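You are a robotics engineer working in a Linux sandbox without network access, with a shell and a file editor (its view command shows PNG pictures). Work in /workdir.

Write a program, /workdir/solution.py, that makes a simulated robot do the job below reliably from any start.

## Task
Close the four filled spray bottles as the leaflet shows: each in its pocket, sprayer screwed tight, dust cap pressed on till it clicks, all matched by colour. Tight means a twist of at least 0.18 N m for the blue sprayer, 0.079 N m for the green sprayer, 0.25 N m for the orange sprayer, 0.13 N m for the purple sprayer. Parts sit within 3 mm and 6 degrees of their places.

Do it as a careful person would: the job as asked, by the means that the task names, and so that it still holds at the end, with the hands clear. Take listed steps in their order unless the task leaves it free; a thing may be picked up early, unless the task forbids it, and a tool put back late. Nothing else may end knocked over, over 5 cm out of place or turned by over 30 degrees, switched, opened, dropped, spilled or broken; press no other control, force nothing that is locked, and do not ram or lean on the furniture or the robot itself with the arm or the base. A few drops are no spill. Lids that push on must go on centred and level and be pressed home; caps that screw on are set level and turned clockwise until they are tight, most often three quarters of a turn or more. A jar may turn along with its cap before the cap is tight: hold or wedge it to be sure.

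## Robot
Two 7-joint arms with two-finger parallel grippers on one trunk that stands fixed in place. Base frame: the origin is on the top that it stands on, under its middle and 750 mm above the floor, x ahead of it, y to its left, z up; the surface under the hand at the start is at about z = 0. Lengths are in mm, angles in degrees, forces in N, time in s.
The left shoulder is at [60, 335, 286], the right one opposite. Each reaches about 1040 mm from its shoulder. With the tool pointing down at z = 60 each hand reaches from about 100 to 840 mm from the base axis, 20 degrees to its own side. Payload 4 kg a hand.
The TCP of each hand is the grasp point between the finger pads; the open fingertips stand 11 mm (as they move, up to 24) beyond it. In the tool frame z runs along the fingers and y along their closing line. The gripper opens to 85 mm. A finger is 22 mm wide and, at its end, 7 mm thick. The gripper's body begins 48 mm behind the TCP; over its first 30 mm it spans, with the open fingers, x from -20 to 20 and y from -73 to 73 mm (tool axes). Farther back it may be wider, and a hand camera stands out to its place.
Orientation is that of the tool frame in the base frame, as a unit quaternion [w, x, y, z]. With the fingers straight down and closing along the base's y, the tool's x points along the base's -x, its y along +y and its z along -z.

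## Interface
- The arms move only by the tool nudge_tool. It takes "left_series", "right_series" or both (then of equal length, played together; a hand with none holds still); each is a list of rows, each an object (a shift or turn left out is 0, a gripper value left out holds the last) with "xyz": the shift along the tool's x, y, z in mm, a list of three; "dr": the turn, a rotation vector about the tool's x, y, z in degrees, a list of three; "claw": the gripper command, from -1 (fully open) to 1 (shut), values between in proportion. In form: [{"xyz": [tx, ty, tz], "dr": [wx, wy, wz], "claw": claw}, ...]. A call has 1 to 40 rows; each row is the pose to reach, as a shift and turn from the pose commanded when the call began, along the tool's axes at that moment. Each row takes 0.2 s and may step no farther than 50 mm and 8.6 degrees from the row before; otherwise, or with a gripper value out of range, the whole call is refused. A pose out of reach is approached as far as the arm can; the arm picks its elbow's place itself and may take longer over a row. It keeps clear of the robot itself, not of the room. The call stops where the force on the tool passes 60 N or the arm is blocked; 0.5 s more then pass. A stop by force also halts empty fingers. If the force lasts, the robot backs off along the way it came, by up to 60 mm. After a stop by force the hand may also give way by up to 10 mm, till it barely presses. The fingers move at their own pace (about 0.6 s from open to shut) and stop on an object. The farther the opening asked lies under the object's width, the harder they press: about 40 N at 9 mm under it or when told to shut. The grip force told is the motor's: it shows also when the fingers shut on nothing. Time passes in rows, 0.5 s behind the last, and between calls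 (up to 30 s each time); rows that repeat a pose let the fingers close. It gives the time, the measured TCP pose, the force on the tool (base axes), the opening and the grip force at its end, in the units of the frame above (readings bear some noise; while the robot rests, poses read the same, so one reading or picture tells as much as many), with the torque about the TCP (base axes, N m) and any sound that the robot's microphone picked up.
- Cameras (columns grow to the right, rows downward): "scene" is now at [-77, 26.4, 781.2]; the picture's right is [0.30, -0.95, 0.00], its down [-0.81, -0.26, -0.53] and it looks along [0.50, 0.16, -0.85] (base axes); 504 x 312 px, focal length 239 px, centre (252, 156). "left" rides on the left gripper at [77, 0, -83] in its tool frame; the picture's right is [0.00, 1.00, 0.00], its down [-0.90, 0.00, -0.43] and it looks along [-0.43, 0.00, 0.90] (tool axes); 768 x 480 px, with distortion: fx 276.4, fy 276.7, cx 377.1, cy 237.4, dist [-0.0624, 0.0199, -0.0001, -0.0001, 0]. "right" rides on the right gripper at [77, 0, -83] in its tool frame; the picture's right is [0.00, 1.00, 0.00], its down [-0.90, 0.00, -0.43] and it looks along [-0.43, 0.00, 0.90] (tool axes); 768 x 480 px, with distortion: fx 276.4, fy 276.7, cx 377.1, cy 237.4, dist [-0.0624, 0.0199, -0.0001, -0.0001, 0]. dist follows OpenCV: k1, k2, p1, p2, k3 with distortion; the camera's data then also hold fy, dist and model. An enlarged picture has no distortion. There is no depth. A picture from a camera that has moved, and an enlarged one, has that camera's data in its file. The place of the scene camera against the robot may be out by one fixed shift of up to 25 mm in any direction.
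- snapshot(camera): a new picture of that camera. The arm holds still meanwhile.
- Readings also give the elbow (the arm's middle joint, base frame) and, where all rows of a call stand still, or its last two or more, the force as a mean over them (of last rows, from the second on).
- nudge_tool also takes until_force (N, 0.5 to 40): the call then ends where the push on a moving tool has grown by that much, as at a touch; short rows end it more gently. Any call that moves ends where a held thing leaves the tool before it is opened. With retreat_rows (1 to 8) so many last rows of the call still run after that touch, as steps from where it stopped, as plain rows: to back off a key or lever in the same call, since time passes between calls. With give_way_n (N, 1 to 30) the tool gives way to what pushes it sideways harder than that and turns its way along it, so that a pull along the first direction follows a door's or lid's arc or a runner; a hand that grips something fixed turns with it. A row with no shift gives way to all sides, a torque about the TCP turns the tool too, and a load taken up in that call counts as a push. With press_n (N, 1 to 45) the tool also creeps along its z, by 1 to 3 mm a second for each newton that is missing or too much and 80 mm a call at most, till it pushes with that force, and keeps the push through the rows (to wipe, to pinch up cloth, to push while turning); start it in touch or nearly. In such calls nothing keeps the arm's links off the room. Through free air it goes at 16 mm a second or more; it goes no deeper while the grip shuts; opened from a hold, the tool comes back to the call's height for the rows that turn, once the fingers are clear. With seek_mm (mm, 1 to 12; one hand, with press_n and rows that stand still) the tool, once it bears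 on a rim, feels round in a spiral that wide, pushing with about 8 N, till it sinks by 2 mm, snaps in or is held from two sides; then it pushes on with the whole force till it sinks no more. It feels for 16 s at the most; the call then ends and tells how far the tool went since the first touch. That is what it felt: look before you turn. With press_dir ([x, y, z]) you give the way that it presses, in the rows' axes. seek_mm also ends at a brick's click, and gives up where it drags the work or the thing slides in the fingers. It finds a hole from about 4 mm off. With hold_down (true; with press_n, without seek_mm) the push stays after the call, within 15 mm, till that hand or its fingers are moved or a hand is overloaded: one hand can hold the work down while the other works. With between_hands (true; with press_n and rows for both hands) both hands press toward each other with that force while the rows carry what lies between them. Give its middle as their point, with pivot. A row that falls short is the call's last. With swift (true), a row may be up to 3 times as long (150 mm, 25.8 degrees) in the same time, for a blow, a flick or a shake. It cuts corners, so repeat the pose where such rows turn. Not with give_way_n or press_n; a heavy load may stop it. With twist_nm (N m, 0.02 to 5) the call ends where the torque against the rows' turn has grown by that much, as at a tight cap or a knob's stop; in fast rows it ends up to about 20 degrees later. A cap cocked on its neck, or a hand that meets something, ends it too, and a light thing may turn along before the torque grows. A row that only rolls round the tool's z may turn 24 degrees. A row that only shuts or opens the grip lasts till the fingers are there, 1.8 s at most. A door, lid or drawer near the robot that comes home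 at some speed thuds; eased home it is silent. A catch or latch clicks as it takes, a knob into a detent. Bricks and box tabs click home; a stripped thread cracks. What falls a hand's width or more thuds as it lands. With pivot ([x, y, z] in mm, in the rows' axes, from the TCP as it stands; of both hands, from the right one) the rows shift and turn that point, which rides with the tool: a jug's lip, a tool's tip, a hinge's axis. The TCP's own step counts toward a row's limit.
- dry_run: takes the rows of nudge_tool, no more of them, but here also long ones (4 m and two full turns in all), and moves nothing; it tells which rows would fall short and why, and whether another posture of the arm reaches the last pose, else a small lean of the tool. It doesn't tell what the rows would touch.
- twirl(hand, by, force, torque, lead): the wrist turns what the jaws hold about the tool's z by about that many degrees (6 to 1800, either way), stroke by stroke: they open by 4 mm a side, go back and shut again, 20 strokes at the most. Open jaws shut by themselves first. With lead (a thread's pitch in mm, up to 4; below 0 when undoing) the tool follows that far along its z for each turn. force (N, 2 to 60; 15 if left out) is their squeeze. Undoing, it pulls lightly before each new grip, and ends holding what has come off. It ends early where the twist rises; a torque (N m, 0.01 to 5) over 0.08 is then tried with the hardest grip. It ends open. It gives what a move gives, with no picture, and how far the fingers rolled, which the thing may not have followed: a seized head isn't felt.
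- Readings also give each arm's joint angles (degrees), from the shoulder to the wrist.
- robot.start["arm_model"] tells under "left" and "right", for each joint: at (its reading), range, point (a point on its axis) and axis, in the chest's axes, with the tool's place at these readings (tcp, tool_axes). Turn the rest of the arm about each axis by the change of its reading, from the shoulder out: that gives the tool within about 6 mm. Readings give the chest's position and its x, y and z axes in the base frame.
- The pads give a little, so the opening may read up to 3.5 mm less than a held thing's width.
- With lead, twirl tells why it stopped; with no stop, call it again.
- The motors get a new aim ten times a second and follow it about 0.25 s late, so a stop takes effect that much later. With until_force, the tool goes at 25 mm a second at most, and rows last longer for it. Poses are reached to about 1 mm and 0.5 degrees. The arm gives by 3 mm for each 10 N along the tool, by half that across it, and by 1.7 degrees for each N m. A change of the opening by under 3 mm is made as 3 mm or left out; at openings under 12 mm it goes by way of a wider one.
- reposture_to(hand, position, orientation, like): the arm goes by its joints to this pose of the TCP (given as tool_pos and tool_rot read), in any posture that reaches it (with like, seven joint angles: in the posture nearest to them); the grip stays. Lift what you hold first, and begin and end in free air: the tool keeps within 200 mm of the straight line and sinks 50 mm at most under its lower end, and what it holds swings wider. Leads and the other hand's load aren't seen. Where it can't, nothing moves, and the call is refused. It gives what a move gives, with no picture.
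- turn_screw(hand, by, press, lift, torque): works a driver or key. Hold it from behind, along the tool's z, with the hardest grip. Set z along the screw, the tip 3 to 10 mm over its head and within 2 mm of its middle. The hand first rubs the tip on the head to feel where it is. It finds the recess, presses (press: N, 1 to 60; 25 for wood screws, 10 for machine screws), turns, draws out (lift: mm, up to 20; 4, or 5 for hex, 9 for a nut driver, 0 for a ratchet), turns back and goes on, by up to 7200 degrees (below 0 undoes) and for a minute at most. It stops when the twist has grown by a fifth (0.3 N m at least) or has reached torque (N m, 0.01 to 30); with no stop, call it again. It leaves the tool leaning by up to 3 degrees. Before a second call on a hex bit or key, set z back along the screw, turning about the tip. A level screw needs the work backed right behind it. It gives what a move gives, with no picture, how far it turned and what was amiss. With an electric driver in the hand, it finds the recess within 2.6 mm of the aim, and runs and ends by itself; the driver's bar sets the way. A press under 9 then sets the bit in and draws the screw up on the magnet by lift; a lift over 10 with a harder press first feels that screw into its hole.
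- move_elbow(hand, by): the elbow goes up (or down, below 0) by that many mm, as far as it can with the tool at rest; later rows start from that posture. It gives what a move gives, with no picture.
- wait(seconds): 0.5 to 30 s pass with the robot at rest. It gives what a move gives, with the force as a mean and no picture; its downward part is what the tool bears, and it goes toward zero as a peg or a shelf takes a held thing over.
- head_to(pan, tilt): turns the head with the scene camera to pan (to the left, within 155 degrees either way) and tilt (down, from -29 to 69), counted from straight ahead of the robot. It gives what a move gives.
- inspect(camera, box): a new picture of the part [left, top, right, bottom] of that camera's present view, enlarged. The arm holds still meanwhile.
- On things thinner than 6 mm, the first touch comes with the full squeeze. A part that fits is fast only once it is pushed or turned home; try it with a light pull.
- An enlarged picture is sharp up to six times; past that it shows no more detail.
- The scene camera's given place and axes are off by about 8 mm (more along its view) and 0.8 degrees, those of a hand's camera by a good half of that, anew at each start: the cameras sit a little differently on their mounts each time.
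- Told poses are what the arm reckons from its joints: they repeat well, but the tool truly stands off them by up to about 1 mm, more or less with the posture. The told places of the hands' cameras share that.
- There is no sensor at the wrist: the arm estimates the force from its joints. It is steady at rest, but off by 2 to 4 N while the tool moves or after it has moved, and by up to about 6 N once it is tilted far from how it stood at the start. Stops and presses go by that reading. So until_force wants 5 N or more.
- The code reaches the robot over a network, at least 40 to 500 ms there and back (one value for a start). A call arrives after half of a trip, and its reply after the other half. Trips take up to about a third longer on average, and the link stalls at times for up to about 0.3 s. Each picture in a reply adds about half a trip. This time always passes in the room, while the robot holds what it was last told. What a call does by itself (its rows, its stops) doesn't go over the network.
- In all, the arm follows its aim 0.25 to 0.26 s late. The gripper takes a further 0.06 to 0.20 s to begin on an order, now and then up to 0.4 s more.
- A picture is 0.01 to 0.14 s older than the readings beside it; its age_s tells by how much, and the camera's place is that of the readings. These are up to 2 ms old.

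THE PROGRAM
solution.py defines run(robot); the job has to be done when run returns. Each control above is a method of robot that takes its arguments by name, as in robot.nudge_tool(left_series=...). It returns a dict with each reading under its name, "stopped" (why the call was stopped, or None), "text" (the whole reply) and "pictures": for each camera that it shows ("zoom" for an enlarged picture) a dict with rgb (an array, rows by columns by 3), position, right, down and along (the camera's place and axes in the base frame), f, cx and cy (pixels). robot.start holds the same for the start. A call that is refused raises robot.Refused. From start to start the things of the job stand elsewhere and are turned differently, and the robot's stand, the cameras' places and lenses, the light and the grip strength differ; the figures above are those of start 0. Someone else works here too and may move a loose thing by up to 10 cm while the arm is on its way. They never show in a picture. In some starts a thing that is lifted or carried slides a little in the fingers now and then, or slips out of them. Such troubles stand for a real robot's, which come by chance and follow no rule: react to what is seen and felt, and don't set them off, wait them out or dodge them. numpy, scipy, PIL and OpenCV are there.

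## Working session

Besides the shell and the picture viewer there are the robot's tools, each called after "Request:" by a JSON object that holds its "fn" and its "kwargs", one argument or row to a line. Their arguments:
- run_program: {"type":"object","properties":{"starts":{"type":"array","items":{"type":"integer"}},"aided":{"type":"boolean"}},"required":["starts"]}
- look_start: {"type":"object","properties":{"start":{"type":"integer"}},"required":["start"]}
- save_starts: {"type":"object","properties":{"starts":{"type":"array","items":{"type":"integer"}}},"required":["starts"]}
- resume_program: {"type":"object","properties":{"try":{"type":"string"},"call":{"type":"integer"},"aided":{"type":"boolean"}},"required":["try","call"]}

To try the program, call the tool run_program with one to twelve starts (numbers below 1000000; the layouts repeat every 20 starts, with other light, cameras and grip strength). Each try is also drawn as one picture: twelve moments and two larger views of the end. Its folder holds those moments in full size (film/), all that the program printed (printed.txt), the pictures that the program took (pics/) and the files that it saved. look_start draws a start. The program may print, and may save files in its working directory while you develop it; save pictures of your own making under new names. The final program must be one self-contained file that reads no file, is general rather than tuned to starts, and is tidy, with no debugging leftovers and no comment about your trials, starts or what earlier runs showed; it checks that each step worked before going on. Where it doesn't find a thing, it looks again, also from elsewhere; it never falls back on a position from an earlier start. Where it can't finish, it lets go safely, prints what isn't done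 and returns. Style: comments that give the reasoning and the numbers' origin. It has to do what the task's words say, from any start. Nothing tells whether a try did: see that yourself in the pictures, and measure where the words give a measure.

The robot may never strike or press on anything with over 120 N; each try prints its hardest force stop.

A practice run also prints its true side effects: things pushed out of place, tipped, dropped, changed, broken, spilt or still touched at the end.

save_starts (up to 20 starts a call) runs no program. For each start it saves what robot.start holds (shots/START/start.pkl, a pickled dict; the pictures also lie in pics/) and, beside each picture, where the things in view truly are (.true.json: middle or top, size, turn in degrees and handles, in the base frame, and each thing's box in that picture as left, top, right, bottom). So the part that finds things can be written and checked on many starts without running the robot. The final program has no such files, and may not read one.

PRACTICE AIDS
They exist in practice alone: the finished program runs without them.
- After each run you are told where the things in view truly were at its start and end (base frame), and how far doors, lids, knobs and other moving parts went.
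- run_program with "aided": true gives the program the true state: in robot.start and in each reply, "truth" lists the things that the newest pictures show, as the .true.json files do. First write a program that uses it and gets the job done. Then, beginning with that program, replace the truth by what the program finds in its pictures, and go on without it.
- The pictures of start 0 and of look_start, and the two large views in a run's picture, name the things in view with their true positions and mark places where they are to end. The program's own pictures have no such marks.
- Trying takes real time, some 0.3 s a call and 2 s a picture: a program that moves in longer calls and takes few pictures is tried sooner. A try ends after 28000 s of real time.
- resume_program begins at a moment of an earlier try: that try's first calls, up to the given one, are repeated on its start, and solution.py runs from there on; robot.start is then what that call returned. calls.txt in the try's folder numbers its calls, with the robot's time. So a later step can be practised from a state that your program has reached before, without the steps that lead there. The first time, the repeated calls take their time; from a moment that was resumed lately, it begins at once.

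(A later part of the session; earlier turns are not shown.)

```bash
cd /workdir && cat build.sh && wc -l src/*.py && cat src/motion.py
```

```text
cat src/motion.py src/vision.py src/dev.py src/job.py > solution.py
   31 src/dev.py
   87 src/exp.py
  631 src/job.py
  139 src/motion.py
  188 src/vision.py
   19 src/x.py
   37 src/x_drop.py
    9 src/x_survey.py
 1141 total
from contextlib import suppress
from itertools import permutations

import cv2
import numpy as np
from scipy.ndimage import map_coordinates
from scipy.optimize import least_squares
from scipy.spatial.transform import Rotation

UP = np.array([0.0, 0.0, 1.0])
SHOULDER = {"left": np.array([60.0, 335.0, 286.0]), "right": np.array([60.0, -335.0, 286.0])}
WRIST = 310.0


def wrap(angle):
    return (angle + 180.0) % 360.0 - 180.0


def bearing(v):
    return float(np.degrees(np.arctan2(v[1], v[0])))


def toward(angle):
    return np.array([np.cos(np.radians(angle)), np.sin(np.radians(angle)), 0.0])


def at(xy, z):
    return np.array([xy[0], xy[1], z], float)


def frame(heading, lean=0.0, bank=0.0):
    """Tool axes with the camera toward `heading`, the wrist leaned that way, and one finger banked lower."""
    return Rotation.from_euler("ZYX", [heading, lean, 180.0 + bank], degrees=True).as_matrix()


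def angles(rot):
    """The heading, lean and bank of tool axes."""
    return wrap(Rotation.from_matrix(rot).as_euler("ZYX", degrees=True) - (0.0, 0.0, 180.0))


def tipping(lean):
    """The turn that tips the vertical toward the level vector `lean`, by its length in degrees."""
    return Rotation.from_rotvec(np.cross(UP, lean), degrees=True).as_matrix()


def claw(width):
    return float(np.clip(1.0 - 2.0 * width / 85.0, -1.0, 1.0))


class Setback(Exception):
    """A step went wrong; the message says how."""


class Arm:
    def __init__(self, robot, side, readings):
        self.robot, self.side, self.readings = robot, side, readings

    def read(self, name):
        return np.array(self.readings[f"{self.side}_{name}"], float)

    @property
    def pos(self):
        return self.read("tool_pos")

    @property
    def rot(self):
        return Rotation.from_quat(np.roll(self.read("tool_rot"), -1)).as_matrix()

    @property
    def width(self):
        return float(self.read("grip_width"))

    @property
    def twist(self):
        return float(-self.read("wrist_torque") @ self.rot[:, 2])

    @property
    def lean(self):
        return float(angles(self.rot)[1])

    @property
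    def heading(self):
        roll = self.read("joint angles")[6] * (1 if self.side == "right" else -1)
        near = bearing(self.pos - SHOULDER[self.side]) + roll
        return near + wrap(bearing(self.rot[:, 0]) - near)

    def play(self, rows, **options):
        try:
            reply = self.robot.nudge_tool(**{f"{self.side}_series": rows}, **options)
        except self.robot.Refused as why:
            raise Setback(f"a move was refused: {why}") from why
        self.readings.update(reply)
        LOG(self, rows, options, reply)  # dev
        self.readings["snapped"] |= "snap" in reply["text"]
        touched = "as much as was asked" in (reply["stopped"] or "")
        if reply["stopped"] and not touched:
            raise Setback(reply["stopped"])
        return touched

    def press(self, force, rows=5):
        self.play([{}] * rows, press_n=force)

    def raise_elbow(self):
        wrist = self.pos - WRIST * self.rot[:, 2] - SHOULDER[self.side]
        if abs((self.read("elbow") - SHOULDER[self.side]) @ toward(bearing(wrist) + 90.0)) > 70.0:
            with suppress(self.robot.Refused):
                self.readings.update(self.robot.move_elbow(hand=self.side, by=100))
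            note("ELBOW", self.side, self.read("elbow"))  # dev

    def grip(self, width):
        self.play([{"claw": claw(width)}])
        return self.width

    def shift(self, by, rows=1, hold=0, **options):
        d = self.rot.T @ np.asarray(by, float)
        steps = list(range(1, rows + 1)) + [rows] * hold
        return self.play([{"xyz": (d * k / rows).tolist()} for k in steps], **options)

    def go(self, pos, heading=None, lean=None, bank=0.0, width=None, step=40.0, hold=1, **options):
        pos = np.asarray(pos, float)
        goal = np.array([self.heading if heading is None else heading, self.lean if lean is None else lean, bank])
        while True:
            far = np.linalg.norm(pos - self.pos) > 40.0 or abs(goal[0] - self.heading) > 30.0
            if far and self.side == "left":
                self.raise_elbow()
            p0, r0, a0 = self.pos, self.rot, np.array([self.heading, *angles(self.rot)[1:]])
            way, turn = np.linalg.norm(pos - p0), np.hypot(*(goal - a0)[:2]) + abs(bank - a0[2])
            n = max(1, int(np.ceil(way / step)), int(np.ceil(turn / 7.5)))
            pieces = max(n / 36.0, turn / 100.0, way / 70.0 * (self.side == "left" and self.read("joint angles")[0] < -25.0))
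            most = int(np.ceil(n / np.ceil(pieces)))
            rows = []
            for k in range(1, most + 1):
                dr = Rotation.from_matrix(r0.T @ frame(*(a0 + (goal - a0) * k / n))).as_rotvec(degrees=True)
                rows.append({"xyz": (r0.T @ (pos - p0) * k / n).tolist(), "dr": dr.tolist()})
                if width is not None:
                    rows[-1]["claw"] = claw(width)
            touched = self.play(rows + rows[-1:] * (hold if n == most else 1), **options)
            if n == most or touched:
                return touched
```

```bash
cd /workdir && cat src/vision.py
```

```text
HUE = {"orange": 26.0, "green": 146.0, "blue": 217.0, "purple": 262.0}
ARC = np.radians(np.arange(0.0, 360.0, 10.0))


class View:
    def __init__(self, picture, tool_rot, mount, gain=1.0):
        self.rgb = cv2.GaussianBlur((picture["rgb"] * gain).astype(np.float32), (0, 0), 0.6)
        u, _, vt = np.linalg.svd(np.array([picture["right"], picture["down"], picture["along"]]).T)
        self.told_eye, self.told_axes = np.array(picture["position"], float), u @ vt
        self.focal = np.array([picture["f"], picture.get("fy", picture["f"])])
        self.centre = np.array([picture["cx"], picture["cy"]])
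        self.dist = np.array(picture.get("dist", np.zeros(5)), float)
        self.tool_rot, self.tints = tool_rot, {}
        self.aim(mount)

    def aim(self, mount):
        self.eye = self.told_eye + self.tool_rot @ mount[:3]
        self.axes = Rotation.from_rotvec(self.tool_rot @ mount[3:], degrees=True).as_matrix() @ self.told_axes

    def project(self, points):
        q = (points - self.eye) @ self.axes
        x = np.clip(q[..., :2] / np.maximum(q[..., 2:], 1e-3), -3.0, 3.0)
        k1, k2, p1, p2, k3 = self.dist
        r2 = (x * x).sum(-1, keepdims=True)
        skew = np.array([p2, p1])
        x = x * (1 + r2 * (k1 + r2 * (k2 + r2 * k3)) + 2 * (x @ skew)[..., None]) + r2 * skew
        return x * self.focal + self.centre

    def tint(self, colour):
        if colour not in self.tints:
            r, g, b = np.moveaxis(self.rgb, -1, 0)
            chroma = ((r - (g + b) / 2) + 0.866j * (g - b)) * np.exp(-1j * np.radians(HUE[colour]))
            self.tints[colour] = np.maximum(chroma.real - 1.5 * np.abs(chroma.imag), 0).astype(np.float32)
        return self.tints[colour]

    def sample(self, colour, uv):
        return map_coordinates(self.tint(colour), [uv[..., 1], uv[..., 0]], order=1, cval=np.nan)


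def spokes(angles):
    return np.stack([np.cos(angles), np.sin(angles), 0 * angles], -1)


def circle(r, z, angles, out, up=0.0):
    s = spokes(angles)
    return np.stack([r * s + z * UP, np.cross(UP, s), out * s + up * UP], 1)


def flanks(r, low, high, eye, out):
    away = np.hypot(eye[0], eye[1])
    sides = spokes(np.arctan2(eye[1], eye[0]) + np.array([1, -1]) * np.arccos(min(r / away, 1.0)))
    return np.array([[r * s + z * UP, UP, out * s] for s in sides for z in np.arange(low + 1.0, high, 2.0)])


def ring(eye):
    return np.vstack([circle(30.5, 0.0, ARC, 3.0), circle(24.0, 0.0, ARC, -3.0)])


def band(eye):
    near = np.arctan2(eye[1], eye[0]) + np.radians(np.linspace(-66, 66, 22))
    return np.vstack([circle(19.6, BAND[1], near, 0.0, 4.5), circle(19.6, BAND[0], near, 0.0, -4.5)])


BAND = [46.0, 56.0]


def stack(*drums):
    def outline(eye):
        edge = np.vstack([part for r, low, high in drums for part in
                          (circle(r, low, ARC, 2.2), circle(r, high, ARC, 2.2), flanks(r, low, high, eye, 2.2))])
        # Keep the points just outside of which the line of sight misses every drum.
        ray = edge[:, 0] + 0.1 * edge[:, 2] - eye
        free = np.ones(len(edge), bool)
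        for r, low, high in drums:
            ends = np.sort((np.array([low, high]) - eye[2]) / ray[:, 2:], axis=1)
            t = np.clip(-(ray[:, :2] @ eye[:2]) / (ray[:, :2] ** 2).sum(1), ends[:, 0], ends[:, 1])
            free &= np.linalg.norm(eye[:2] + t[:, None] * ray[:, :2], axis=1) > r
        return edge[free]
    return outline


def hem(r):
    def outline(eye):
        return circle(r, 0.0, np.arctan2(eye[1], eye[0]) + np.radians(np.linspace(-60, 60, 24)), 0.0, -2.5)
    return outline


sprayer = stack((11.0, 0.0, 16.0), (8.25, 16.0, 22.5), (6.65, 22.5, 41.0))
cap = stack((9.75, 0.0, 28.5))
capped = stack((11.0, 0.0, 16.0), (9.4, 16.0, 43.3))


def trace(view, shape, foot, rot=np.eye(3)):
    edge = shape((view.eye - foot) @ rot)
    point, along, outward = np.moveaxis(edge @ rot.T, 1, 0)
    uv = view.project(foot + point)
    normal = (view.project(foot + point + 0.01 * along) - uv)[:, ::-1] * (1, -1)
    normal /= np.linalg.norm(normal, axis=1, keepdims=True) + 1e-12
    margin = ((view.project(foot + point + outward) - uv) * normal).sum(1, keepdims=True)
    return edge[:, 0], uv, normal * np.sign(margin), np.maximum(np.abs(margin), 1.5)


def match(view, shape, colour, foot, shifts=np.zeros((1, 3)), rot=np.eye(3)):
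    points, _, normal, margin = (a[::2] for a in trace(view, shape, foot, rot))
    uv = view.project(points @ rot.T + (foot + shifts)[:, None])
    inner, outer = view.sample(colour, uv - margin * normal), view.sample(colour, uv + margin * normal)
    return np.nan_to_num(np.clip((inner - outer) / np.maximum(inner, 25.0), -0.8, 0.8) / 0.8).mean(1)


def search(view, shape, colour, around, radius, count=1):
    grid = np.mgrid[-15:16:2, -15:16:2, :1].reshape(3, -1).T.astype(float)
    n = int(np.ceil((radius - 16) / 32))
    found = []
    for tile in around + 32.0 * np.mgrid[-n:n + 1, -n:n + 1, :1].reshape(3, -1).T:
        if np.linalg.norm(tile - around) > radius + 20:
            continue
        box = view.project(tile + shape(view.eye - tile)[::5, 0] + grid[[0, 15, -16, -1], None]).reshape(-1, 2)
        (u0, v0), (u1, v1) = np.maximum(box.min(0), 0).astype(int), np.maximum(box.max(0), 0).astype(int)
        if view.tint(colour)[v0:v1, u0:u1].max(initial=0) < 15:
            continue
        score = match(view, shape, colour, tile, grid)
        found.append((float(score.max()), tile + grid[score.argmax()]))
    best = []
    for score, foot in sorted(found, key=lambda f: -f[0]):
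        if len(best) < count and all(np.linalg.norm(foot - other) > 20 for _, other in best):
            best.append((score, foot))
    return best


def edges(view, shape, colour, foot, rot=np.eye(3), reach=2.0):
    points, uv, normal, _ = trace(view, shape, foot, rot)
    scale = view.focal[0] / max(1.0, (foot + rot @ points.mean(0) - view.eye) @ view.axes[:, 2])
    span = max(3.0, reach * scale)
    steps = np.arange(-span - 1.0, span + 1.01, 0.25)
    profile = view.sample(colour, uv[:, None] + steps[:, None] * normal[:, None])
    seen = np.isfinite(profile).all(1)
    profile = np.nan_to_num(profile)
    fall = profile[:, :-8] - profile[:, 8:]
    peak = fall.argmax(1)
    strength = fall.max(1)
    weight = np.maximum(fall - 0.5 * strength[:, None], 0) * (np.abs(np.arange(fall.shape[1]) - peak[:, None]) <= 8)
    offset = (weight * steps[4:-4]).sum(1) / (weight.sum(1) + 1e-9)
    good = seen & (strength > 5) & (peak > 0) & (peak < fall.shape[1] - 1)
    return points[good], (uv + offset[:, None] * normal)[good], normal[good], len(points), scale


def misfit(view, found, foot, rot=np.eye(3)):
    points, uv, normal, _, scale = found
    return ((view.project(foot + points @ rot.T) - uv) * normal).sum(1)


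def refine(view, shape, colour, foot, free=np.eye(3)[:2]):
    share = 0.0
    for reach in (2.5, 1.5):
        found = edges(view, shape, colour, foot, reach=reach)
        if len(found[0]) < 10:
            return foot, 0.0
        fit = least_squares(lambda d: np.append(misfit(view, found, foot + d @ free), 0.1 * d), np.zeros(2), loss="cauchy", f_scale=0.7)
        foot = foot + fit.x @ free
        share = (np.abs(fit.fun[:-2]) < max(1.0, 0.6 * found[4])).sum() / found[3]
    return foot, share


def judge(view, shape, colour, foot):
    foot, share = refine(view, shape, colour, foot)
    return foot, (share + match(view, shape, colour, foot)[0]) / 2


def find_leaning(views, colour, hole):
    shifts = np.mgrid[-12:13:2, -12:13:2, :1].reshape(3, -1).T.astype(float)
    guesses = []
    for tilt in range(0, 80, 10):
        for way in np.linspace(0.0, 360.0, 1 + tilt // 2, endpoint=False):
            lean = tilt * toward(way)
            foot = hole + 0.35 * lean + 11.0 * np.sin(np.radians(tilt)) * UP
            score = sum(match(view, sprayer, colour, foot, shifts, tipping(lean)) for view in views)
            guesses.append((score.max(), np.append(foot + shifts[score.argmax()], lean[:2])))
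    x = max(guesses, key=lambda guess: guess[0])[1]

    def pose(x):
        return x[:3], tipping(at(x[3:], 0.0))

    for reach in (3.0, 2.0, 1.5):
        found = [edges(view, sprayer, colour, *pose(x), reach) for view in views]
        x = x + least_squares(lambda d: np.concatenate([misfit(view, f, *pose(x + d)) for view, f in zip(views, found)] + [0.1 * d]),
                              np.zeros(5), loss="cauchy", f_scale=0.7).x
    return x[:3], at(x[3:], 0.0), np.mean([match(view, sprayer, colour, x[:3], rot=pose(x)[1]) for view in views])
```

```bash
cd /workdir && cat src/dev.py && sed -n 1,330p src/job.py
```

```text
import pickle
np.set_printoptions(suppress=True,precision=2,linewidth=200)
_LOGF=open('log.txt','w')
TRUE={}
BOT={'blue':'fresh','green':'mint','orange':'orange','purple':'lavender'}
def note(*a):
    print(*a,file=_LOGF,flush=True)
def LOG(arm, rows, options, reply):
    s=arm.side
    extra=[l[:170] for l in reply['text'].split('\n') if l and not l.startswith(('left_','right_','chest','head','time','left joints','right joints','stops so far','hardest press'))]
    extra=['TOUCH' if 'as much as was asked' in l else l for l in extra]
    note(f"  [{reply['time']:.0f}] {s[0]} n{len(rows)}", options or '', reply[s+'_tool_pos'], 'h%.0f l%.0f'%(arm.heading,arm.lean), 'j',[round(j) for j in reply[s+'_joint angles']],'F',reply[s+'_force'],'Tz',reply[s+'_wrist_torque'][2],'w',reply[s+'_grip_width'],reply[s+'_gripper_force'],'ey',round(reply[s+'_elbow'][1]), extra or '')
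NPIC=[0]
def keep(reply, arm, name, mount=None, gain=1.0):
    NPIC[0]+=1
    TRUE.clear(); TRUE.update({t['name']:{k:t.get(k) for k in ('centre','yaw','tilt','foot_top_z')} for t in reply.get('truth') or []})
    p=dict(list(reply['pictures'].values())[0]); p['truth']=reply.get('truth'); p['tool']=(arm.pos,arm.rot,arm.width); p['side']=arm.side; p['mount']=mount; p['gain']=gain
    p['rgb']=cv2.imencode('.png',p['rgb'])[1]
    if name!='yaw': pickle.dump(p,open(f'{NPIC[0]:03d}_{name}.pkl','wb')); note('PIC',NPIC[0],name)
    return reply
def truth_error(kind,colour,foot):
    kind=kind.replace('capped','sprayer')
    n,h={'bottle':(BOT[colour]+' cleaner bottle',44.2),'sprayer':(colour+' sprayer',-24.8),'cap':(colour+' dust cap',14.2)}[kind]
    if n not in TRUE: return np.full(3,np.nan)
    return (foot-(np.array(TRUE[n]['centre'])-h*UP)).round(1)
def yaw_note(robot,arm,colour):
    if 'truth' not in robot.start: return
    keep(robot.snapshot(camera=arm.side),arm,'yaw')
    a,b=TRUE.get(BOT[colour]+' cleaner bottle'),TRUE.get(colour+' sprayer')
    note('YAW',colour,a and (a['centre'],a['tilt']),a and b and (a['yaw']-b['yaw'])%360, TRUE.get('capping block',{}).get('centre'), 'by', a and a['yaw'])

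COLOURS = ("blue", "green", "orange", "purple")
SHAPE = {"bottle": band, "sprayer": sprayer, "cap": cap, "capped": capped}
RIVAL = {"sprayer": cap, "cap": sprayer, "capped": sprayer}
HEM = {"bottle": band, "sprayer": hem(11.0), "cap": hem(9.75)}
SIZE = {"bottle": 38.8, "sprayer": 22.0, "cap": 19.5}
SQUEEZE = {"bottle": 30.0, "sprayer": 10.0, "cap": 14.0}
OPENING = {"bottle": 56.0, "sprayer": 38.0, "cap": 36.0}
RING_Z, FLOOR_Z, TRAY_Z, RACK_Z = 30.0, 8.0, 4.0, 82.0
NECK_Z, SET_ON_Z, SCREWED_Z, CAPPED_Z = 96.5, 88.7, 85.0, 101.5
LEVELS = {"bottle": (0.0, TRAY_Z, FLOOR_Z, RING_Z), "sprayer": (RACK_Z,), "cap": (0.0, RING_Z, RACK_Z)}
TIP = 23.5
PRESS = 28.0
PARK = {"left": ((230.0, 490.0, 430.0), 20.0), "right": ((330.0, -270.0, 350.0), 45.0)}
TIGHT = {"blue": 0.18, "green": 0.079, "orange": 0.25, "purple": 0.13}


def span(a, b):
    return float(np.linalg.norm(np.asarray(a)[:2] - np.asarray(b)[:2]))


def gap(point, a, b):
    way = (b - a)[:2]
    return span(point, a + (b - a) * np.clip((point - a)[:2] @ way / max(way @ way, 1e-6), 0.0, 1.0))


def hops(spacing, heading):
    rings = ((1.0, 0.0), (1.73, 30.0), (2.0, 0.0))
    return [np.zeros(3)] + [spacing * r * toward(heading + first + a) for r, first in rings for a in (0, 180, 60, 240, 120, 300)]


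class Load:
    def __init__(self, arm, kind, colour, foot, lean):
        self.arm, self.kind, self.colour = arm, kind, colour
        self.origin, self.heading, self.lean = foot, arm.heading, lean
        self.offset = arm.rot.T @ (foot - arm.pos) * (1, 0, 1)

    @property
    def foot(self):
        return self.arm.pos + self.arm.rot @ self.offset

    @property
    def held(self):
        return self.arm.width > SQUEEZE[self.kind] + 2.0

    def carry(self, foot, heading=None, tilt=0.0, **options):
        heading = self.arm.heading if heading is None else heading
        lean = self.lean + tilt
        touched = self.arm.go(foot - frame(heading, lean) @ self.offset, heading, lean, **options)
        if not self.held:
            raise Setback("it slipped out of the fingers")
        return touched

    def measure(self, view, lifted=True):
        outline, lower, foot = SHAPE[self.kind], HEM[self.kind], self.foot
        dz = 0.0  # dev
        if lifted:
            drops = np.arange(-20.0, 3.1)[:, None] * UP
            score = match(view, outline, self.colour, foot, drops) + match(view, lower, self.colour, foot, drops)
            sunk, share = refine(view, lower, self.colour, foot + drops[score.argmax()], np.array([self.arm.rot[:, 1], UP]))
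            dz = (round(sunk[2] - foot[2], 1), drops[score.argmax()][2], round(share, 2))  # dev
            if share > 0.4 and sunk[2] < foot[2] - 2.5:
                foot = sunk
        seen, share = refine(view, lower, self.colour, foot)
        note("INHAND", self.kind, self.colour, lifted, dz, round(share, 2), (self.arm.rot.T @ (seen - self.foot)).round(1), "err", truth_error(self.kind, self.colour, seen))  # dev
        if share > 0.4:
            self.offset = self.arm.rot.T @ (seen - self.arm.pos)
        return share > 0.25

    def lower(self, xy, rim, seat):
        above = at(xy, rim + 3.0)
        self.carry(above, hold=2)
        if span(self.foot, above) > 0.4:
            self.carry(above, hold=2)
        before = self.foot  # dev
        self.sink(seat)
        note("HOP", self.kind, self.colour, self.arm.rot.T @ at(before - xy, 0), self.foot[2].round(1))  # dev
        return self.foot[2] < seat + 0.4 * (rim - seat)

    def sink(self, seat):
        way = self.foot[2] - seat + 4.0
        self.arm.shift(-way * UP, rows=int(way / 2.0) + 1, hold=1, until_force=6)
        if not self.held:
            raise Setback("it slipped out of the fingers")

    def feel_in(self, xy, rim, seat, spacing):
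        if not any(self.lower(xy + hop, rim, seat) for hop in hops(spacing, self.arm.heading)):
            raise Setback("it would not go in")

    def hook_on(self, xy):
        if self.lower(xy, NECK_Z, SET_ON_Z):
            return
        rim, out, across = self.foot[2], toward(self.arm.heading), toward(self.arm.heading + 90.0)
        for aside, deeper in ((0.0, 0.0), (1.2, 0.5), (-1.2, 1.0)):
            aim = at(xy + aside * across, rim - deeper)
            self.carry(aim + 4.0 * UP)
            self.carry(aim + 2.5 * out + 4.0 * UP, tilt=10.0)
            self.carry(aim + 2.5 * out + 0.3 * UP, tilt=10.0, step=2.0)
            a = self.foot - aim  # dev
            self.carry(aim - 1.5 * out, tilt=10.0, step=1.0, hold=0)
            b = self.foot - aim  # dev
            self.carry(aim - 2.5 * out - 3.5 * UP, tilt=10.0, step=1.0, until_force=6)
            c = self.foot - aim  # dev
            if self.foot[2] < aim[2] - 2.0:
                self.carry(at(xy, self.foot[2] - 0.5), until_force=6)
                self.sink(rim - (NECK_Z - SET_ON_Z))
            note("HOOK", self.colour, aside, round(rim, 1), *[np.array([v @ out, v @ across, v[2]]).round(1) for v in (a, b, c)], (self.foot[2] - rim).round(1))  # dev
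            if self.foot[2] < rim - 5.5:
                return
        raise Setback("the collar would not go over the neck")


class Job:
    def __init__(self, robot):
        self.robot = robot
        self.readings = dict(robot.start, snapped=False)
        self.left, self.right = Arm(robot, "left", self.readings), Arm(robot, "right", self.readings)
        self.mount, self.gain = dict.fromkeys(SHOULDER, np.zeros(6)), dict.fromkeys(SHOULDER, 1.0)
        self.pocket, self.place, self.seated, self.brought = {}, {}, set(), set()
        self.strokes = dict.fromkeys(COLOURS, 0)
        self.active, self.load, self.row = None, None, 0.0

    def look(self, arm, name="x"):
        reply = self.robot.snapshot(camera=arm.side)
        keep(reply, arm, name, self.mount[arm.side], self.gain[arm.side])  # dev
        return View(reply["pictures"][arm.side], arm.rot, self.mount[arm.side], self.gain[arm.side])

    def park(self, arm):
        pos, heading = PARK[arm.side]
        if arm.pos[2] < 190.0:
            arm.go(at(arm.pos, 195.0))
        if arm is self.left:
            arm.go([340.0, 400.0, 300.0], heading, 0.0)
            arm.raise_elbow()
        arm.go(pos, heading, 0.0, width=40.0)
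        arm.raise_elbow()

    def use(self, arm):
        if self.active is not arm:
            self.park(self.right if arm is self.left else self.left)
            if self.active is not None:
                arm.go([340.0, 400.0, 300.0] if arm is self.left else [320.0, 60.0, 260.0], None, 0.0)
            self.active = arm
        return arm

    def arm_for(self, xy):
        far = span(xy, SHOULDER["right"]) > 690.0 and span(xy, SHOULDER["left"]) > 235.0
        return self.left if far else self.right

    @property
    def block(self):
        return np.mean(list(self.pocket.values()), axis=0)

    def find_rings(self, view, around, radius):
        found = {}
        for colour in COLOURS:
            for score, foot in search(view, ring, colour, at(around[colour], RING_Z), radius):
                if score > 0.45:
                    found[colour] = refine(view, ring, colour, foot)[0]
        return found

    def find_block(self):
        arm = self.use(self.right)
        for pos in ([310.0, 130.0, 320.0], [260.0, 180.0, 280.0], [360.0, 60.0, 340.0]):
            arm.go(pos, 180.0, 0.0, width=85.0, hold=2)
            found = self.find_rings(self.look(arm, "survey"), dict.fromkeys(COLOURS, (280.0, 220.0)), 260.0)
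            if len(found) == 4:
                self.pocket = found
                return
        raise Setback("the block is not to be seen")

    def calibrate(self, arm):
        poses = [((0, 0), 195.0, 90.0), ((70, -30), 130.0, 90.0), ((70, -30), 130.0, -80.0), ((0, 0), 195.0, -80.0)]
        views, shots = [], []
        for offset, z, heading in poses:
            arm.go(at(self.block[:2] + offset, z), heading, 0.0, width=85.0, hold=2)
            view = self.look(arm, "calib")
            found = self.find_rings(view, self.pocket, 30.0)
            shots += [(len(views), c, edges(view, ring, c, foot)) for c, foot in found.items()]
            views.append(view)

        def residuals(x, most):
            feet = {c: at(xy, RING_Z) for c, xy in zip(COLOURS, x[6:14].reshape(4, 2))}
            slack = x[14:].reshape(-1, 3)
            for view in views:
                view.aim(x[:6])
            pixels = np.concatenate([misfit(views[k], found, feet[c] + slack[k]) for k, c, found in shots])
            gaps = np.sort([span(feet[a], feet[b]) for a in COLOURS for b in COLOURS if a < b])
            square = gaps - 75.0 * np.sqrt([1, 1, 1, 1, 2, 2])
            return np.concatenate([most * np.tanh(pixels / most), square / 0.1, x[:3] / 3.0, x[3:6] / 0.4, x[14:] / 0.4])

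        x = np.concatenate([np.zeros(6)] + [self.pocket[c][:2] for c in COLOURS] + [np.zeros(3 * len(views))])
        for most in (50.0, 1.0):
            fit = least_squares(residuals, x, args=(most,))
            x = fit.x
        self.mount[arm.side] = x[:6]
        self.pocket = {c: at(xy, RING_Z) for c, xy in zip(COLOURS, x[6:14].reshape(4, 2))}
        patch = self.block + np.mgrid[-8:9:4, -8:9:4, :1].reshape(3, -1).T
        white = [view.rgb[v, u] for view in views for u, v in view.project(patch).round().astype(int)]
        self.gain[arm.side] *= 165.0 / np.median(white, axis=0)
        note("CALIB", self.gain[arm.side], arm.side, x[:6].round(2), self.block.round(1), len(shots), fit.fun.std().round(3), x[14:].round(1), TRUE.get("capping block"))  # dev

    def track_block(self, view):
        found = self.find_rings(view, self.pocket, 14.0)
        if len(found) < 2:
            found = self.find_rings(view, self.pocket, 140.0)
        if len(found) < 2:
            raise Setback("the block is not to be seen")
        old, new = (np.array([complex(*d[c][:2]) for c in found]) for d in (self.pocket, found))
        turn = np.vdot(old - old.mean(), new - new.mean())
        before = self.block  # dev
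        for c, foot in self.pocket.items():
            z = (complex(*foot[:2]) - old.mean()) * turn / abs(turn) + new.mean()
            self.pocket[c] = at((z.real, z.imag), RING_Z)
        note("BLOCK", len(found), self.block.round(1), (self.block - before).round(1), np.degrees(np.angle(turn)).round(1))  # dev

    def find_pocket(self, view, colour):
        for score, foot in search(view, ring, colour, self.pocket[colour], 14.0):
            foot, quality = judge(view, ring, colour, foot)
            note("RING", colour, foot.round(1), round(quality, 2), (foot - self.pocket[colour]).round(1))  # dev
            if quality > 0.35 and span(foot, self.pocket[colour]) < 5.0:
                return foot
        self.track_block(view)
        return self.pocket[colour]

    def make_room(self):
        nearest = min(span(p, SHOULDER["left"]) for p in self.pocket.values())
        if nearest > 143.0:
            return
        arm = self.use(self.right)
        a, b = sorted(self.pocket.values(), key=lambda p: -p[0])[:2]
        heading = wrap(2 * (bearing(a - b) + 90.0)) / 2
        wall = (a + b) / 2
        by = next((d for d in range(8, 42) if min(span(p + (d, 0, 0), SHOULDER["left"]) for p in self.pocket.values()) > 148.0), 42)
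        arm.go(at(wall, 150.0), heading, 0.0, width=48.0)
        arm.go(at(wall, 62.0), hold=2)
        arm.go(at(wall, 38.0), until_force=10)
        arm.grip(30.0)
        arm.shift((by, 0.0, 0.0), rows=8, hold=1)
        arm.grip(46.0)
        arm.shift(60.0 * UP, rows=3)
        self.pocket = {c: p + (by, 0, 0) for c, p in self.pocket.items()}
        arm.go(at(self.block, 195.0), width=85.0, hold=2)
        self.track_block(self.look(arm, "shifted"))

    def find(self, view, kind, colour, around, radius):
        best, least = None, 0.6
        for _, foot in search(view, SHAPE[kind], colour, around, radius, count=3):
            foot, quality = judge(view, SHAPE[kind], colour, foot)
            sight = foot + 50.0 * UP - view.eye
            behind = view.eye + sight * (RING_Z - view.eye[2]) / sight[2]
            if kind == "bottle" and span(foot, self.pocket[colour]) > 8.0 and span(behind, self.pocket[colour]) < 45.0:
                continue
            if kind == "cap" and span(foot, self.pocket[colour]) < 30.0:
                continue
            if quality > least and not (kind in RIVAL and judge(view, RIVAL[kind], colour, foot)[1] > quality):
                best, least = foot, quality
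        note("FIND", kind, colour, *([] if best is None else [best.round(1), round(least, 2), "err", truth_error(kind, colour, best)]))  # dev
        return best

    def viewpoints(self, kind):
        if kind == "bottle":
            around = at(self.block + (50.0, -190.0, 0.0), TRAY_Z)
            spots = (((0, 130), 90.0), ((-70, 110), 120.0), ((60, 90), 50.0), ((0, 0), -70.0))
        else:
            around = at(self.block + (20.0, 205.0, 0.0), RACK_Z)
            spots = (((50, -30), 0.0), ((20, -90), -70.0), ((90, -50), -30.0), ((60, -160), -40.0))
        return around, [(at(around[:2] + spot, 200.0 if kind == "bottle" else 250.0), heading) for spot, heading in spots]

    def survey(self, arm, kind, colours):
        around, poses = self.viewpoints(kind)
        missing = list(colours)
        for pos, heading in poses:
            with suppress(Setback):
                self.use(arm).go(pos, heading, 0.0, width=85.0, hold=2)
            view = self.look(arm, "survey_" + kind)
            for colour in list(missing):
                foot = self.find(view, kind, colour, around, 220.0)
                if foot is not None:
                    self.place[kind, colour] = foot
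                    missing.remove(colour)
            if not missing:
                return

    def relocate(self, arm, kind, colour):
        around, poses = self.viewpoints(kind)
        sightings = []
        for pos, heading in poses:
            arm.go(at(arm.pos, max(arm.pos[2], 190.0)))
            arm.go(pos, heading, 0.0, width=85.0, hold=2)
            view = self.look(arm, f"relocate_{kind}_{colour}")
            seen = [self.find(view, kind, colour, at(around, z), 300.0) for z in LEVELS[kind]]
            pairs = [(span(a, b), (a + b) / 2) for old in sightings for a, b in zip(old, seen) if a is not None and b is not None]
            sightings.append(seen)
            if pairs and min(p[0] for p in pairs) < 5.0:
                self.place[kind, colour] = min(pairs, key=lambda p: p[0])[1]
                note("RELOCATED", kind, colour, self.place[kind, colour], truth_error(kind, colour, self.place[kind, colour]))  # dev
                return
        self.place.pop((kind, colour), None)
        raise Setback(f"the {kind} is nowhere to be seen standing")

    def take(self, arm, kind, colour, heading, lean, grasp, hover):
        foot = self.place[kind, colour]
        above = foot + grasp + hover
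        arm.go(at(above, max(above[2], min(arm.pos[2], 200.0))), heading, lean, width=OPENING[kind])
        arm.raise_elbow()
        arm.go(above, heading, lean, hold=2)
        seen = self.find(self.look(arm, f"hover_{kind}_{colour}"), kind, colour, foot, 16.0)
        del self.place[kind, colour]
        if seen is None:
            raise Setback(f"the {kind} is not where it was")
        arm.go(at(seen + grasp, above[2] - 15.0), heading, lean, hold=2)
        if arm.go(seen + grasp, heading, lean, step=10.0, until_force=8):
            raise Setback(f"the fingers met something beside the {kind}")
        if abs(arm.grip(SQUEEZE[kind]) - SIZE[kind]) > 3.0:
            raise Setback(f"the fingers missed the {kind}")
        load = Load(arm, kind, colour, seen, lean)
        if not load.measure(self.look(arm, f"gripped_{kind}_{colour}"), lifted=False):
            raise Setback(f"the {kind} does not sit in the fingers as it should")
        self.load = load
        return load

    def release(self, arm, kind, rise):
        self.load = None
        arm.grip(OPENING[kind] - 2.0)
        arm.shift(rise * UP, rows=3)

    def bottles(self):
        standing = {c: p for (kind, c), p in self.place.items() if kind == "bottle"}
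        return standing | {c: self.pocket[c] for c in self.seated}
```

```bash
cd /workdir && sed -n 331,900p src/job.py
```

```text
    def bottle_order(self, colours):
        def leeway(order):
            standing, total = self.bottles(), 0.0
            for colour in order:
                start = standing.pop(colour, self.pocket[colour])
                total += min([65.0] + [gap(p, start, self.pocket[colour]) for p in standing.values()])
                standing[colour] = self.pocket[colour]
            return total
        return max(permutations(colours), key=leeway)

    def find_in_place(self, kind, colour, z):
        arm = self.use(self.arm_for(self.pocket[colour]))
        for heading in (95.0, 20.0, -60.0):
            pocket = self.pocket[colour]
            arm.go(at(pocket, 180.0), heading, 0.0, width=40.0, hold=2)
            if kind == "bottle":
                arm.go(at(pocket + 35.0 * toward(heading), 150.0), hold=2)
            view = self.look(arm, f"inplace_{kind}_{colour}")
            foot = self.find(view, kind, colour, at(pocket, z), 10.0)
            if foot is not None and span(foot, pocket) < 4.5:
                return foot
            self.track_block(view)
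        return None

    def arrived(self, kind, colour, z):
        if (kind, colour) in self.brought and self.find_in_place(kind, colour, z) is not None:
            return True
        self.brought.discard((kind, colour))
        return False

    def confirm(self, arm, kind, colour, foot):
        seen = self.find(self.look(arm, f"placed_{kind}_{colour}"), kind, colour, foot, 10.0)
        if seen is None or span(seen, foot) > 4.0:
            raise Setback("it is not to be seen in its place")

    def seat_bottle(self, colour):
        if not self.arrived("bottle", colour, FLOOR_Z):
            self.fetch_bottle(colour)
        self.seated.add(colour)

    def fetch_bottle(self, colour):
        arm = self.use(self.arm_for(self.pocket[colour]))
        if ("bottle", colour) not in self.place:
            self.relocate(arm, "bottle", colour)
        foot = self.place["bottle", colour]
        others = [p for c, p in self.bottles().items() if c != colour]

        def finger_room(heading):
            half = 55.0 * toward(heading + 90.0)
            return min([40.0] + [gap(p, foot - half, foot + half) for p in others])

        heading = max((90.0, 70.0, 110.0, 45.0, 20.0), key=finger_room)
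        load = self.take(arm, "bottle", colour, heading, 0.0, 62.0 * UP, 75.0 * UP + 45.0 * toward(heading))
        load.carry(at(load.foot, RING_Z + 12.0), step=12.0)
        view = self.look(arm, "lifted_bottle_" + colour)
        load.measure(view)
        for other in set(COLOURS) - self.seated - {colour}:
            seen = self.find(view, "bottle", other, at((load.foot + self.pocket[colour]) / 2, TRAY_Z), 130.0)
            if seen is not None and span(seen, self.place.get(("bottle", other), (0, 0))) > 15.0:
                self.place["bottle", other] = seen
        for _ in range(3):
            pocket = self.pocket[colour]
            if any(gap(p, load.foot, pocket) < 56.0 for p in self.bottles().values()):
                load.carry(at(load.foot, NECK_Z + 15.0), step=18.0)
                load.carry(at(pocket, NECK_Z + 15.0), 45.0, step=20.0)
            load.carry(at(pocket, RING_Z + 12.0), 45.0, step=18.0, hold=2)
            view = self.look(arm, "over_bottle_" + colour)
            load.measure(view)
            seen = self.find_pocket(view, colour)
            if span(seen, pocket) < 6.0:
                break
        self.brought.add(("bottle", colour))
        load.feel_in(seen, RING_Z + 1.0, FLOOR_Z, 2.5)
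        self.release(arm, "bottle", 60.0)
        arm.go(at(seen + 35.0 * toward(45.0), 150.0), hold=2)
        self.confirm(arm, "bottle", colour, at(seen, FLOOR_Z))

    def survey_rack(self, kind, colours):
        self.survey(self.left, kind, colours)
        row = np.array([p[:2] for (k, _), p in self.place.items() if k == kind])
        if len(row) > 1:
            self.row = wrap(2 * bearing(np.linalg.svd(row - row.mean(0))[2][0])) / 2
        return sorted(colours, key=lambda c: -self.place.get((kind, c), (0.0,))[0])

    def take_from_rack(self, kind, colour, tips_z, end_z):
        arm = self.use(self.left)
        if (kind, colour) not in self.place:
            self.relocate(arm, kind, colour)
        heading = bearing(self.pocket[colour] - SHOULDER["left"])
        ends = ((self.place[kind, colour] + tips_z * UP, self.row), (at(self.pocket[colour], end_z + tips_z - 10.0), heading))
        for lean in np.arange(0.0, 28.0, 2.0):
            if all(np.linalg.norm(tips - (TIP + WRIST) * frame(h, lean)[:, 2] - SHOULDER["left"]) > 256.0 for tips, h in ends):
                break
        x, _, z = frame(self.row, lean).T
        grasp = (tips_z + 7.0 * np.sin(np.radians(lean))) * UP - TIP * z - 0.18 * lean * x
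        return self.take(arm, kind, colour, self.row, float(lean), grasp, 50.0 * UP), heading

    def set_sprayer(self, colour):
        if self.arrived("sprayer", colour, SET_ON_Z):
            return
        load, heading = self.take_from_rack("sprayer", colour, 3.5, SET_ON_Z)
        arm, start = load.arm, load.foot
        load.carry(start + 35.0 * UP, step=12.0, hold=0)
        load.carry(start + 80.0 * UP - 3.5 * toward(self.row - 90.0), step=10.0, hold=0)
        load.carry(at(start, 218.0), step=25.0)
        for _ in range(3):
            pocket = self.pocket[colour]
            load.carry(at(pocket - 7.0 * toward(heading - 90.0), 218.0), heading, step=25.0, hold=2)
            view = self.look(arm, "over_sprayer_" + colour)
            load.measure(view)
            neck = self.find_pocket(view, colour)
            if span(neck, pocket) < 6.0:
                break
        self.brought.add(("sprayer", colour))
        for turn in (0, 60, -60, 120, -120, 180):
            bend = 7.0 * toward(heading - 90.0 + turn)
            load.carry(at(neck - bend, NECK_Z + 80.0), step=15.0, hold=2)
            if not (load.carry(at(neck - bend, NECK_Z + 64.0), step=4.0, hold=0, until_force=6)
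                    or load.carry(at(neck, NECK_Z + 34.0), step=5.0, hold=0, until_force=6)):
                break
            load.carry(at(load.foot, NECK_Z + 80.0), step=10.0)
        else:
            raise Setback("the tube would not go into the neck")
        load.carry(at(neck, NECK_Z + 5.0), step=5.0, hold=2, until_force=6)
        view = self.look(arm, "near_sprayer_" + colour)
        load.measure(view)
        seen = self.find(view, "bottle", colour, at(neck, FLOOR_Z), 6.0)
        neck = neck if seen is None else seen
        load.hook_on(neck)
        self.release(arm, "sprayer", 55.0)
        self.confirm(arm, "sprayer", colour, at(neck, SET_ON_Z))

    def grip_step(self, arm, foot):
        tips = foot[2] + 16.0 + 1.2
        for _ in range(4):
            arm.go(at(foot, tips + TIP), 95.0, 0.0, width=40.0, step=15.0, hold=2)
            width = arm.grip(0.0)
            if abs(width - 16.5) < 1.5:
                return
            arm.grip(40.0)
            tips += 2.0 if width > 16.5 else -2.0
        raise Setback("the fingers found no hold on the sprayer")

    def tighten(self, arm, colour, centre, idle):
        need, inward = TIGHT[colour], toward(bearing(self.block - centre))

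        def turn_to(heading, lean):
            aim = centre + (arm.pos[2] - FLOOR_Z) * np.tan(np.radians(lean)) * inward
            xyz = arm.rot.T @ at(aim - arm.pos, 0.0)
            dr = Rotation.from_matrix(arm.rot.T @ tipping(lean * inward) @ frame(heading)).as_rotvec(degrees=True)
            n = 2 + int(np.linalg.norm(dr) / 5.0)
            arm.play([{"xyz": (xyz * k / n).tolist(), "dr": (dr * k / n).tolist()} for k in range(1, n + 1)], press_n=PRESS)

        arm.press(PRESS)
        turn_to(85.0, 4.0)
        lean, twists = 6.0, []
        for heading in np.linspace(78.0, 1.0, 12):
            turn_to(heading, lean)
            twists.append(arm.twist - idle)
            note("TWIST", colour, round(lean, 1), round(twists[-1], 2), arm.read("force"), "off", round((arm.pos - centre)[:2] @ inward[:2], 1), "z", arm.pos[2])  # dev
            yaw_note(self.robot, arm, colour)  # dev
            side = np.hypot(*arm.read("force")[:2])
            lean = min(lean + 0.7 * (side < 11.0) - 0.4 * (side > 14.0), 7.5 + 8.0 * need)
        turn_to(1.0, 0.0)
        twist = np.convolve(twists, np.ones(4) / 4, "valid").max()
        note("TIGHT", colour, round(twist, 2), round(idle, 2), arm.pos[2])  # dev
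        return twist >= need and arm.pos[2] - TIP < SCREWED_Z + 16.0 + 3.2

    def screw(self, colour):
        def collar_z():
            return max(SET_ON_Z - 1.55 * self.strokes[colour], SCREWED_Z)

        foot = self.find_in_place("sprayer", colour, collar_z())
        if foot is None:
            raise Setback("the sprayer does not sit on its bottle")
        arm = self.active
        yaw_note(self.robot, arm, colour)  # dev
        idle, tight = [], False
        for last in [False] * (3 - self.strokes[colour]) + [True, False, True]:
            self.grip_step(arm, at(foot, collar_z()))
            idle.append(arm.twist)
            if last:
                tight = self.tighten(arm, colour, foot, np.mean(idle))
            else:
                turns = [{"dr": [0.0, 0.0, a]} for a in np.linspace(0.0, 180.0, 10)[1:]]
                arm.play([{}] * 3 + turns + turns[-1:], press_n=PRESS)
                self.strokes[colour] += 1
            arm.press(2.0)
            arm.grip(40.0)
            idle.append(arm.twist)
            note("STROKE", colour, self.strokes[colour], last, tight, np.round(idle, 2))  # dev
            if tight:
                arm.go(at(foot, 180.0), None, 0.0, step=25.0)
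                return
            arm.go(at(foot, 138.0), None, 0.0, hold=0)
            arm.go(at(foot, 138.0), 95.0, 0.0, hold=0)
            arm.raise_elbow()
        raise Setback("it did not get tight")

    def set_cap(self, colour):
        if not self.arrived("capped", colour, SCREWED_Z):
            self.fetch_cap(colour)
        if not self.readings["snapped"]:
            self.push_cap(colour)
        note("CAP", colour, self.readings["snapped"], TRUE.get(colour + " dust cap"))  # dev
        if not self.readings["snapped"]:
            raise Setback("it did not click")

    def fetch_cap(self, colour):
        load, heading = self.take_from_rack("cap", colour, 10.0, CAPPED_Z)
        arm = load.arm
        load.carry(at(load.foot, 150.0), step=18.0)
        for _ in range(3):
            load.carry(at(self.pocket[colour], 170.0), heading, step=25.0, hold=2)
            view = self.look(arm, "over_cap_" + colour)
            load.measure(view)
            foot = self.find(view, "sprayer", colour, at(self.pocket[colour], SCREWED_Z), 10.0)
            if foot is not None:
                break
            self.track_block(view)
        else:
            raise Setback("the sprayer is not to be seen")
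        self.readings["snapped"] = False
        self.brought.add(("capped", colour))
        load.feel_in(foot, SCREWED_Z + 43.0, CAPPED_Z, 1.5)
        self.load = None
        for force in (16.0, 24.0):
            if not self.readings["snapped"]:
                arm.press(force, rows=6)
                note("CAPPRESS", colour, force, load.foot, self.readings["snapped"])  # dev
        arm.press(2.0, rows=4)
        self.release(arm, "cap", 50.0)
        self.confirm(arm, "capped", colour, foot)

    def push_cap(self, colour):
        foot = self.find_in_place("capped", colour, SCREWED_Z)
        if foot is None:
            raise Setback("the cap does not sit on its sprayer")
        arm, top = self.active, at(foot, CAPPED_Z + 28.5 + TIP)
        arm.grip(0.0)
        arm.go(top + 10.0 * UP, hold=2)
        arm.go(top - 4.0 * UP, step=3.0, until_force=6)
        arm.press(26.0, rows=7)
        arm.press(2.0, rows=4)
        arm.go(top + 35.0 * UP, width=36.0, hold=2)

    def let_go(self):
        arm, load = self.active or self.left, self.load
        self.load = None
        if load and load.held:
            clear = {"bottle": NECK_Z + 15.0, "sprayer": 218.0, "cap": 150.0}[load.kind]
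            bend = (load.kind == "sprayer") * 3.5 * toward(load.heading - 90.0)
            load.carry(at(load.foot, clear), step=10.0)
            load.carry(at(load.origin - bend, clear), load.heading, step=20.0, hold=2)
            if not load.carry(load.origin - bend + 45.0 * UP, step=5.0, until_force=6):
                load.carry(load.origin - 3.0 * UP, step=4.0, until_force=6)
        elif arm.read("force")[2] > 8.0:
            arm.press(2.0)
        arm.grip(max(arm.width + 14.0, 30.0))
        arm.go(at(arm.pos, max(arm.pos[2], 195.0)), step=20.0)

    def prepare(self):
        self.find_block()
        self.calibrate(self.right)
        self.make_room()
        self.calibrate(self.use(self.left))

    def attempt(self, what, step, *arguments):
        for _ in range(4):
            try:
                step(*arguments)
                return True
            except Setback as why:
                reason = why
                note("SETBACK", what, why)  # dev
                with suppress(Setback):
                    self.let_go()
                self.look(self.active, "setback")  # dev
        print(f"Not done: {what} ({reason}), nor the steps that follow on it.")
        return False

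    def stage(self, what, step, colours):
        return [c for c in colours if self.attempt(what.format(c), step, c)]

    def do(self):
        if self.attempt("finding the capping block", self.prepare):
            self.survey(self.right, "bottle", COLOURS)
            going = self.stage("the {} bottle into its pocket", self.seat_bottle, self.bottle_order(COLOURS))
            going = self.stage("the {} sprayer onto its bottle", self.set_sprayer, self.survey_rack("sprayer", going))
            going.sort(key=lambda c: self.arm_for(self.pocket[c]).side)
            going = self.stage("the {} sprayer screwed tight", self.screw, going)
            going = self.stage("the {} cap pressed on", self.set_cap, self.survey_rack("cap", going))
            if len(going) == len(COLOURS):
                print("All four bottles are closed.")
        with suppress(Setback):
            self.park(self.active or self.left)


def run(robot):
    Job(robot).do()
```

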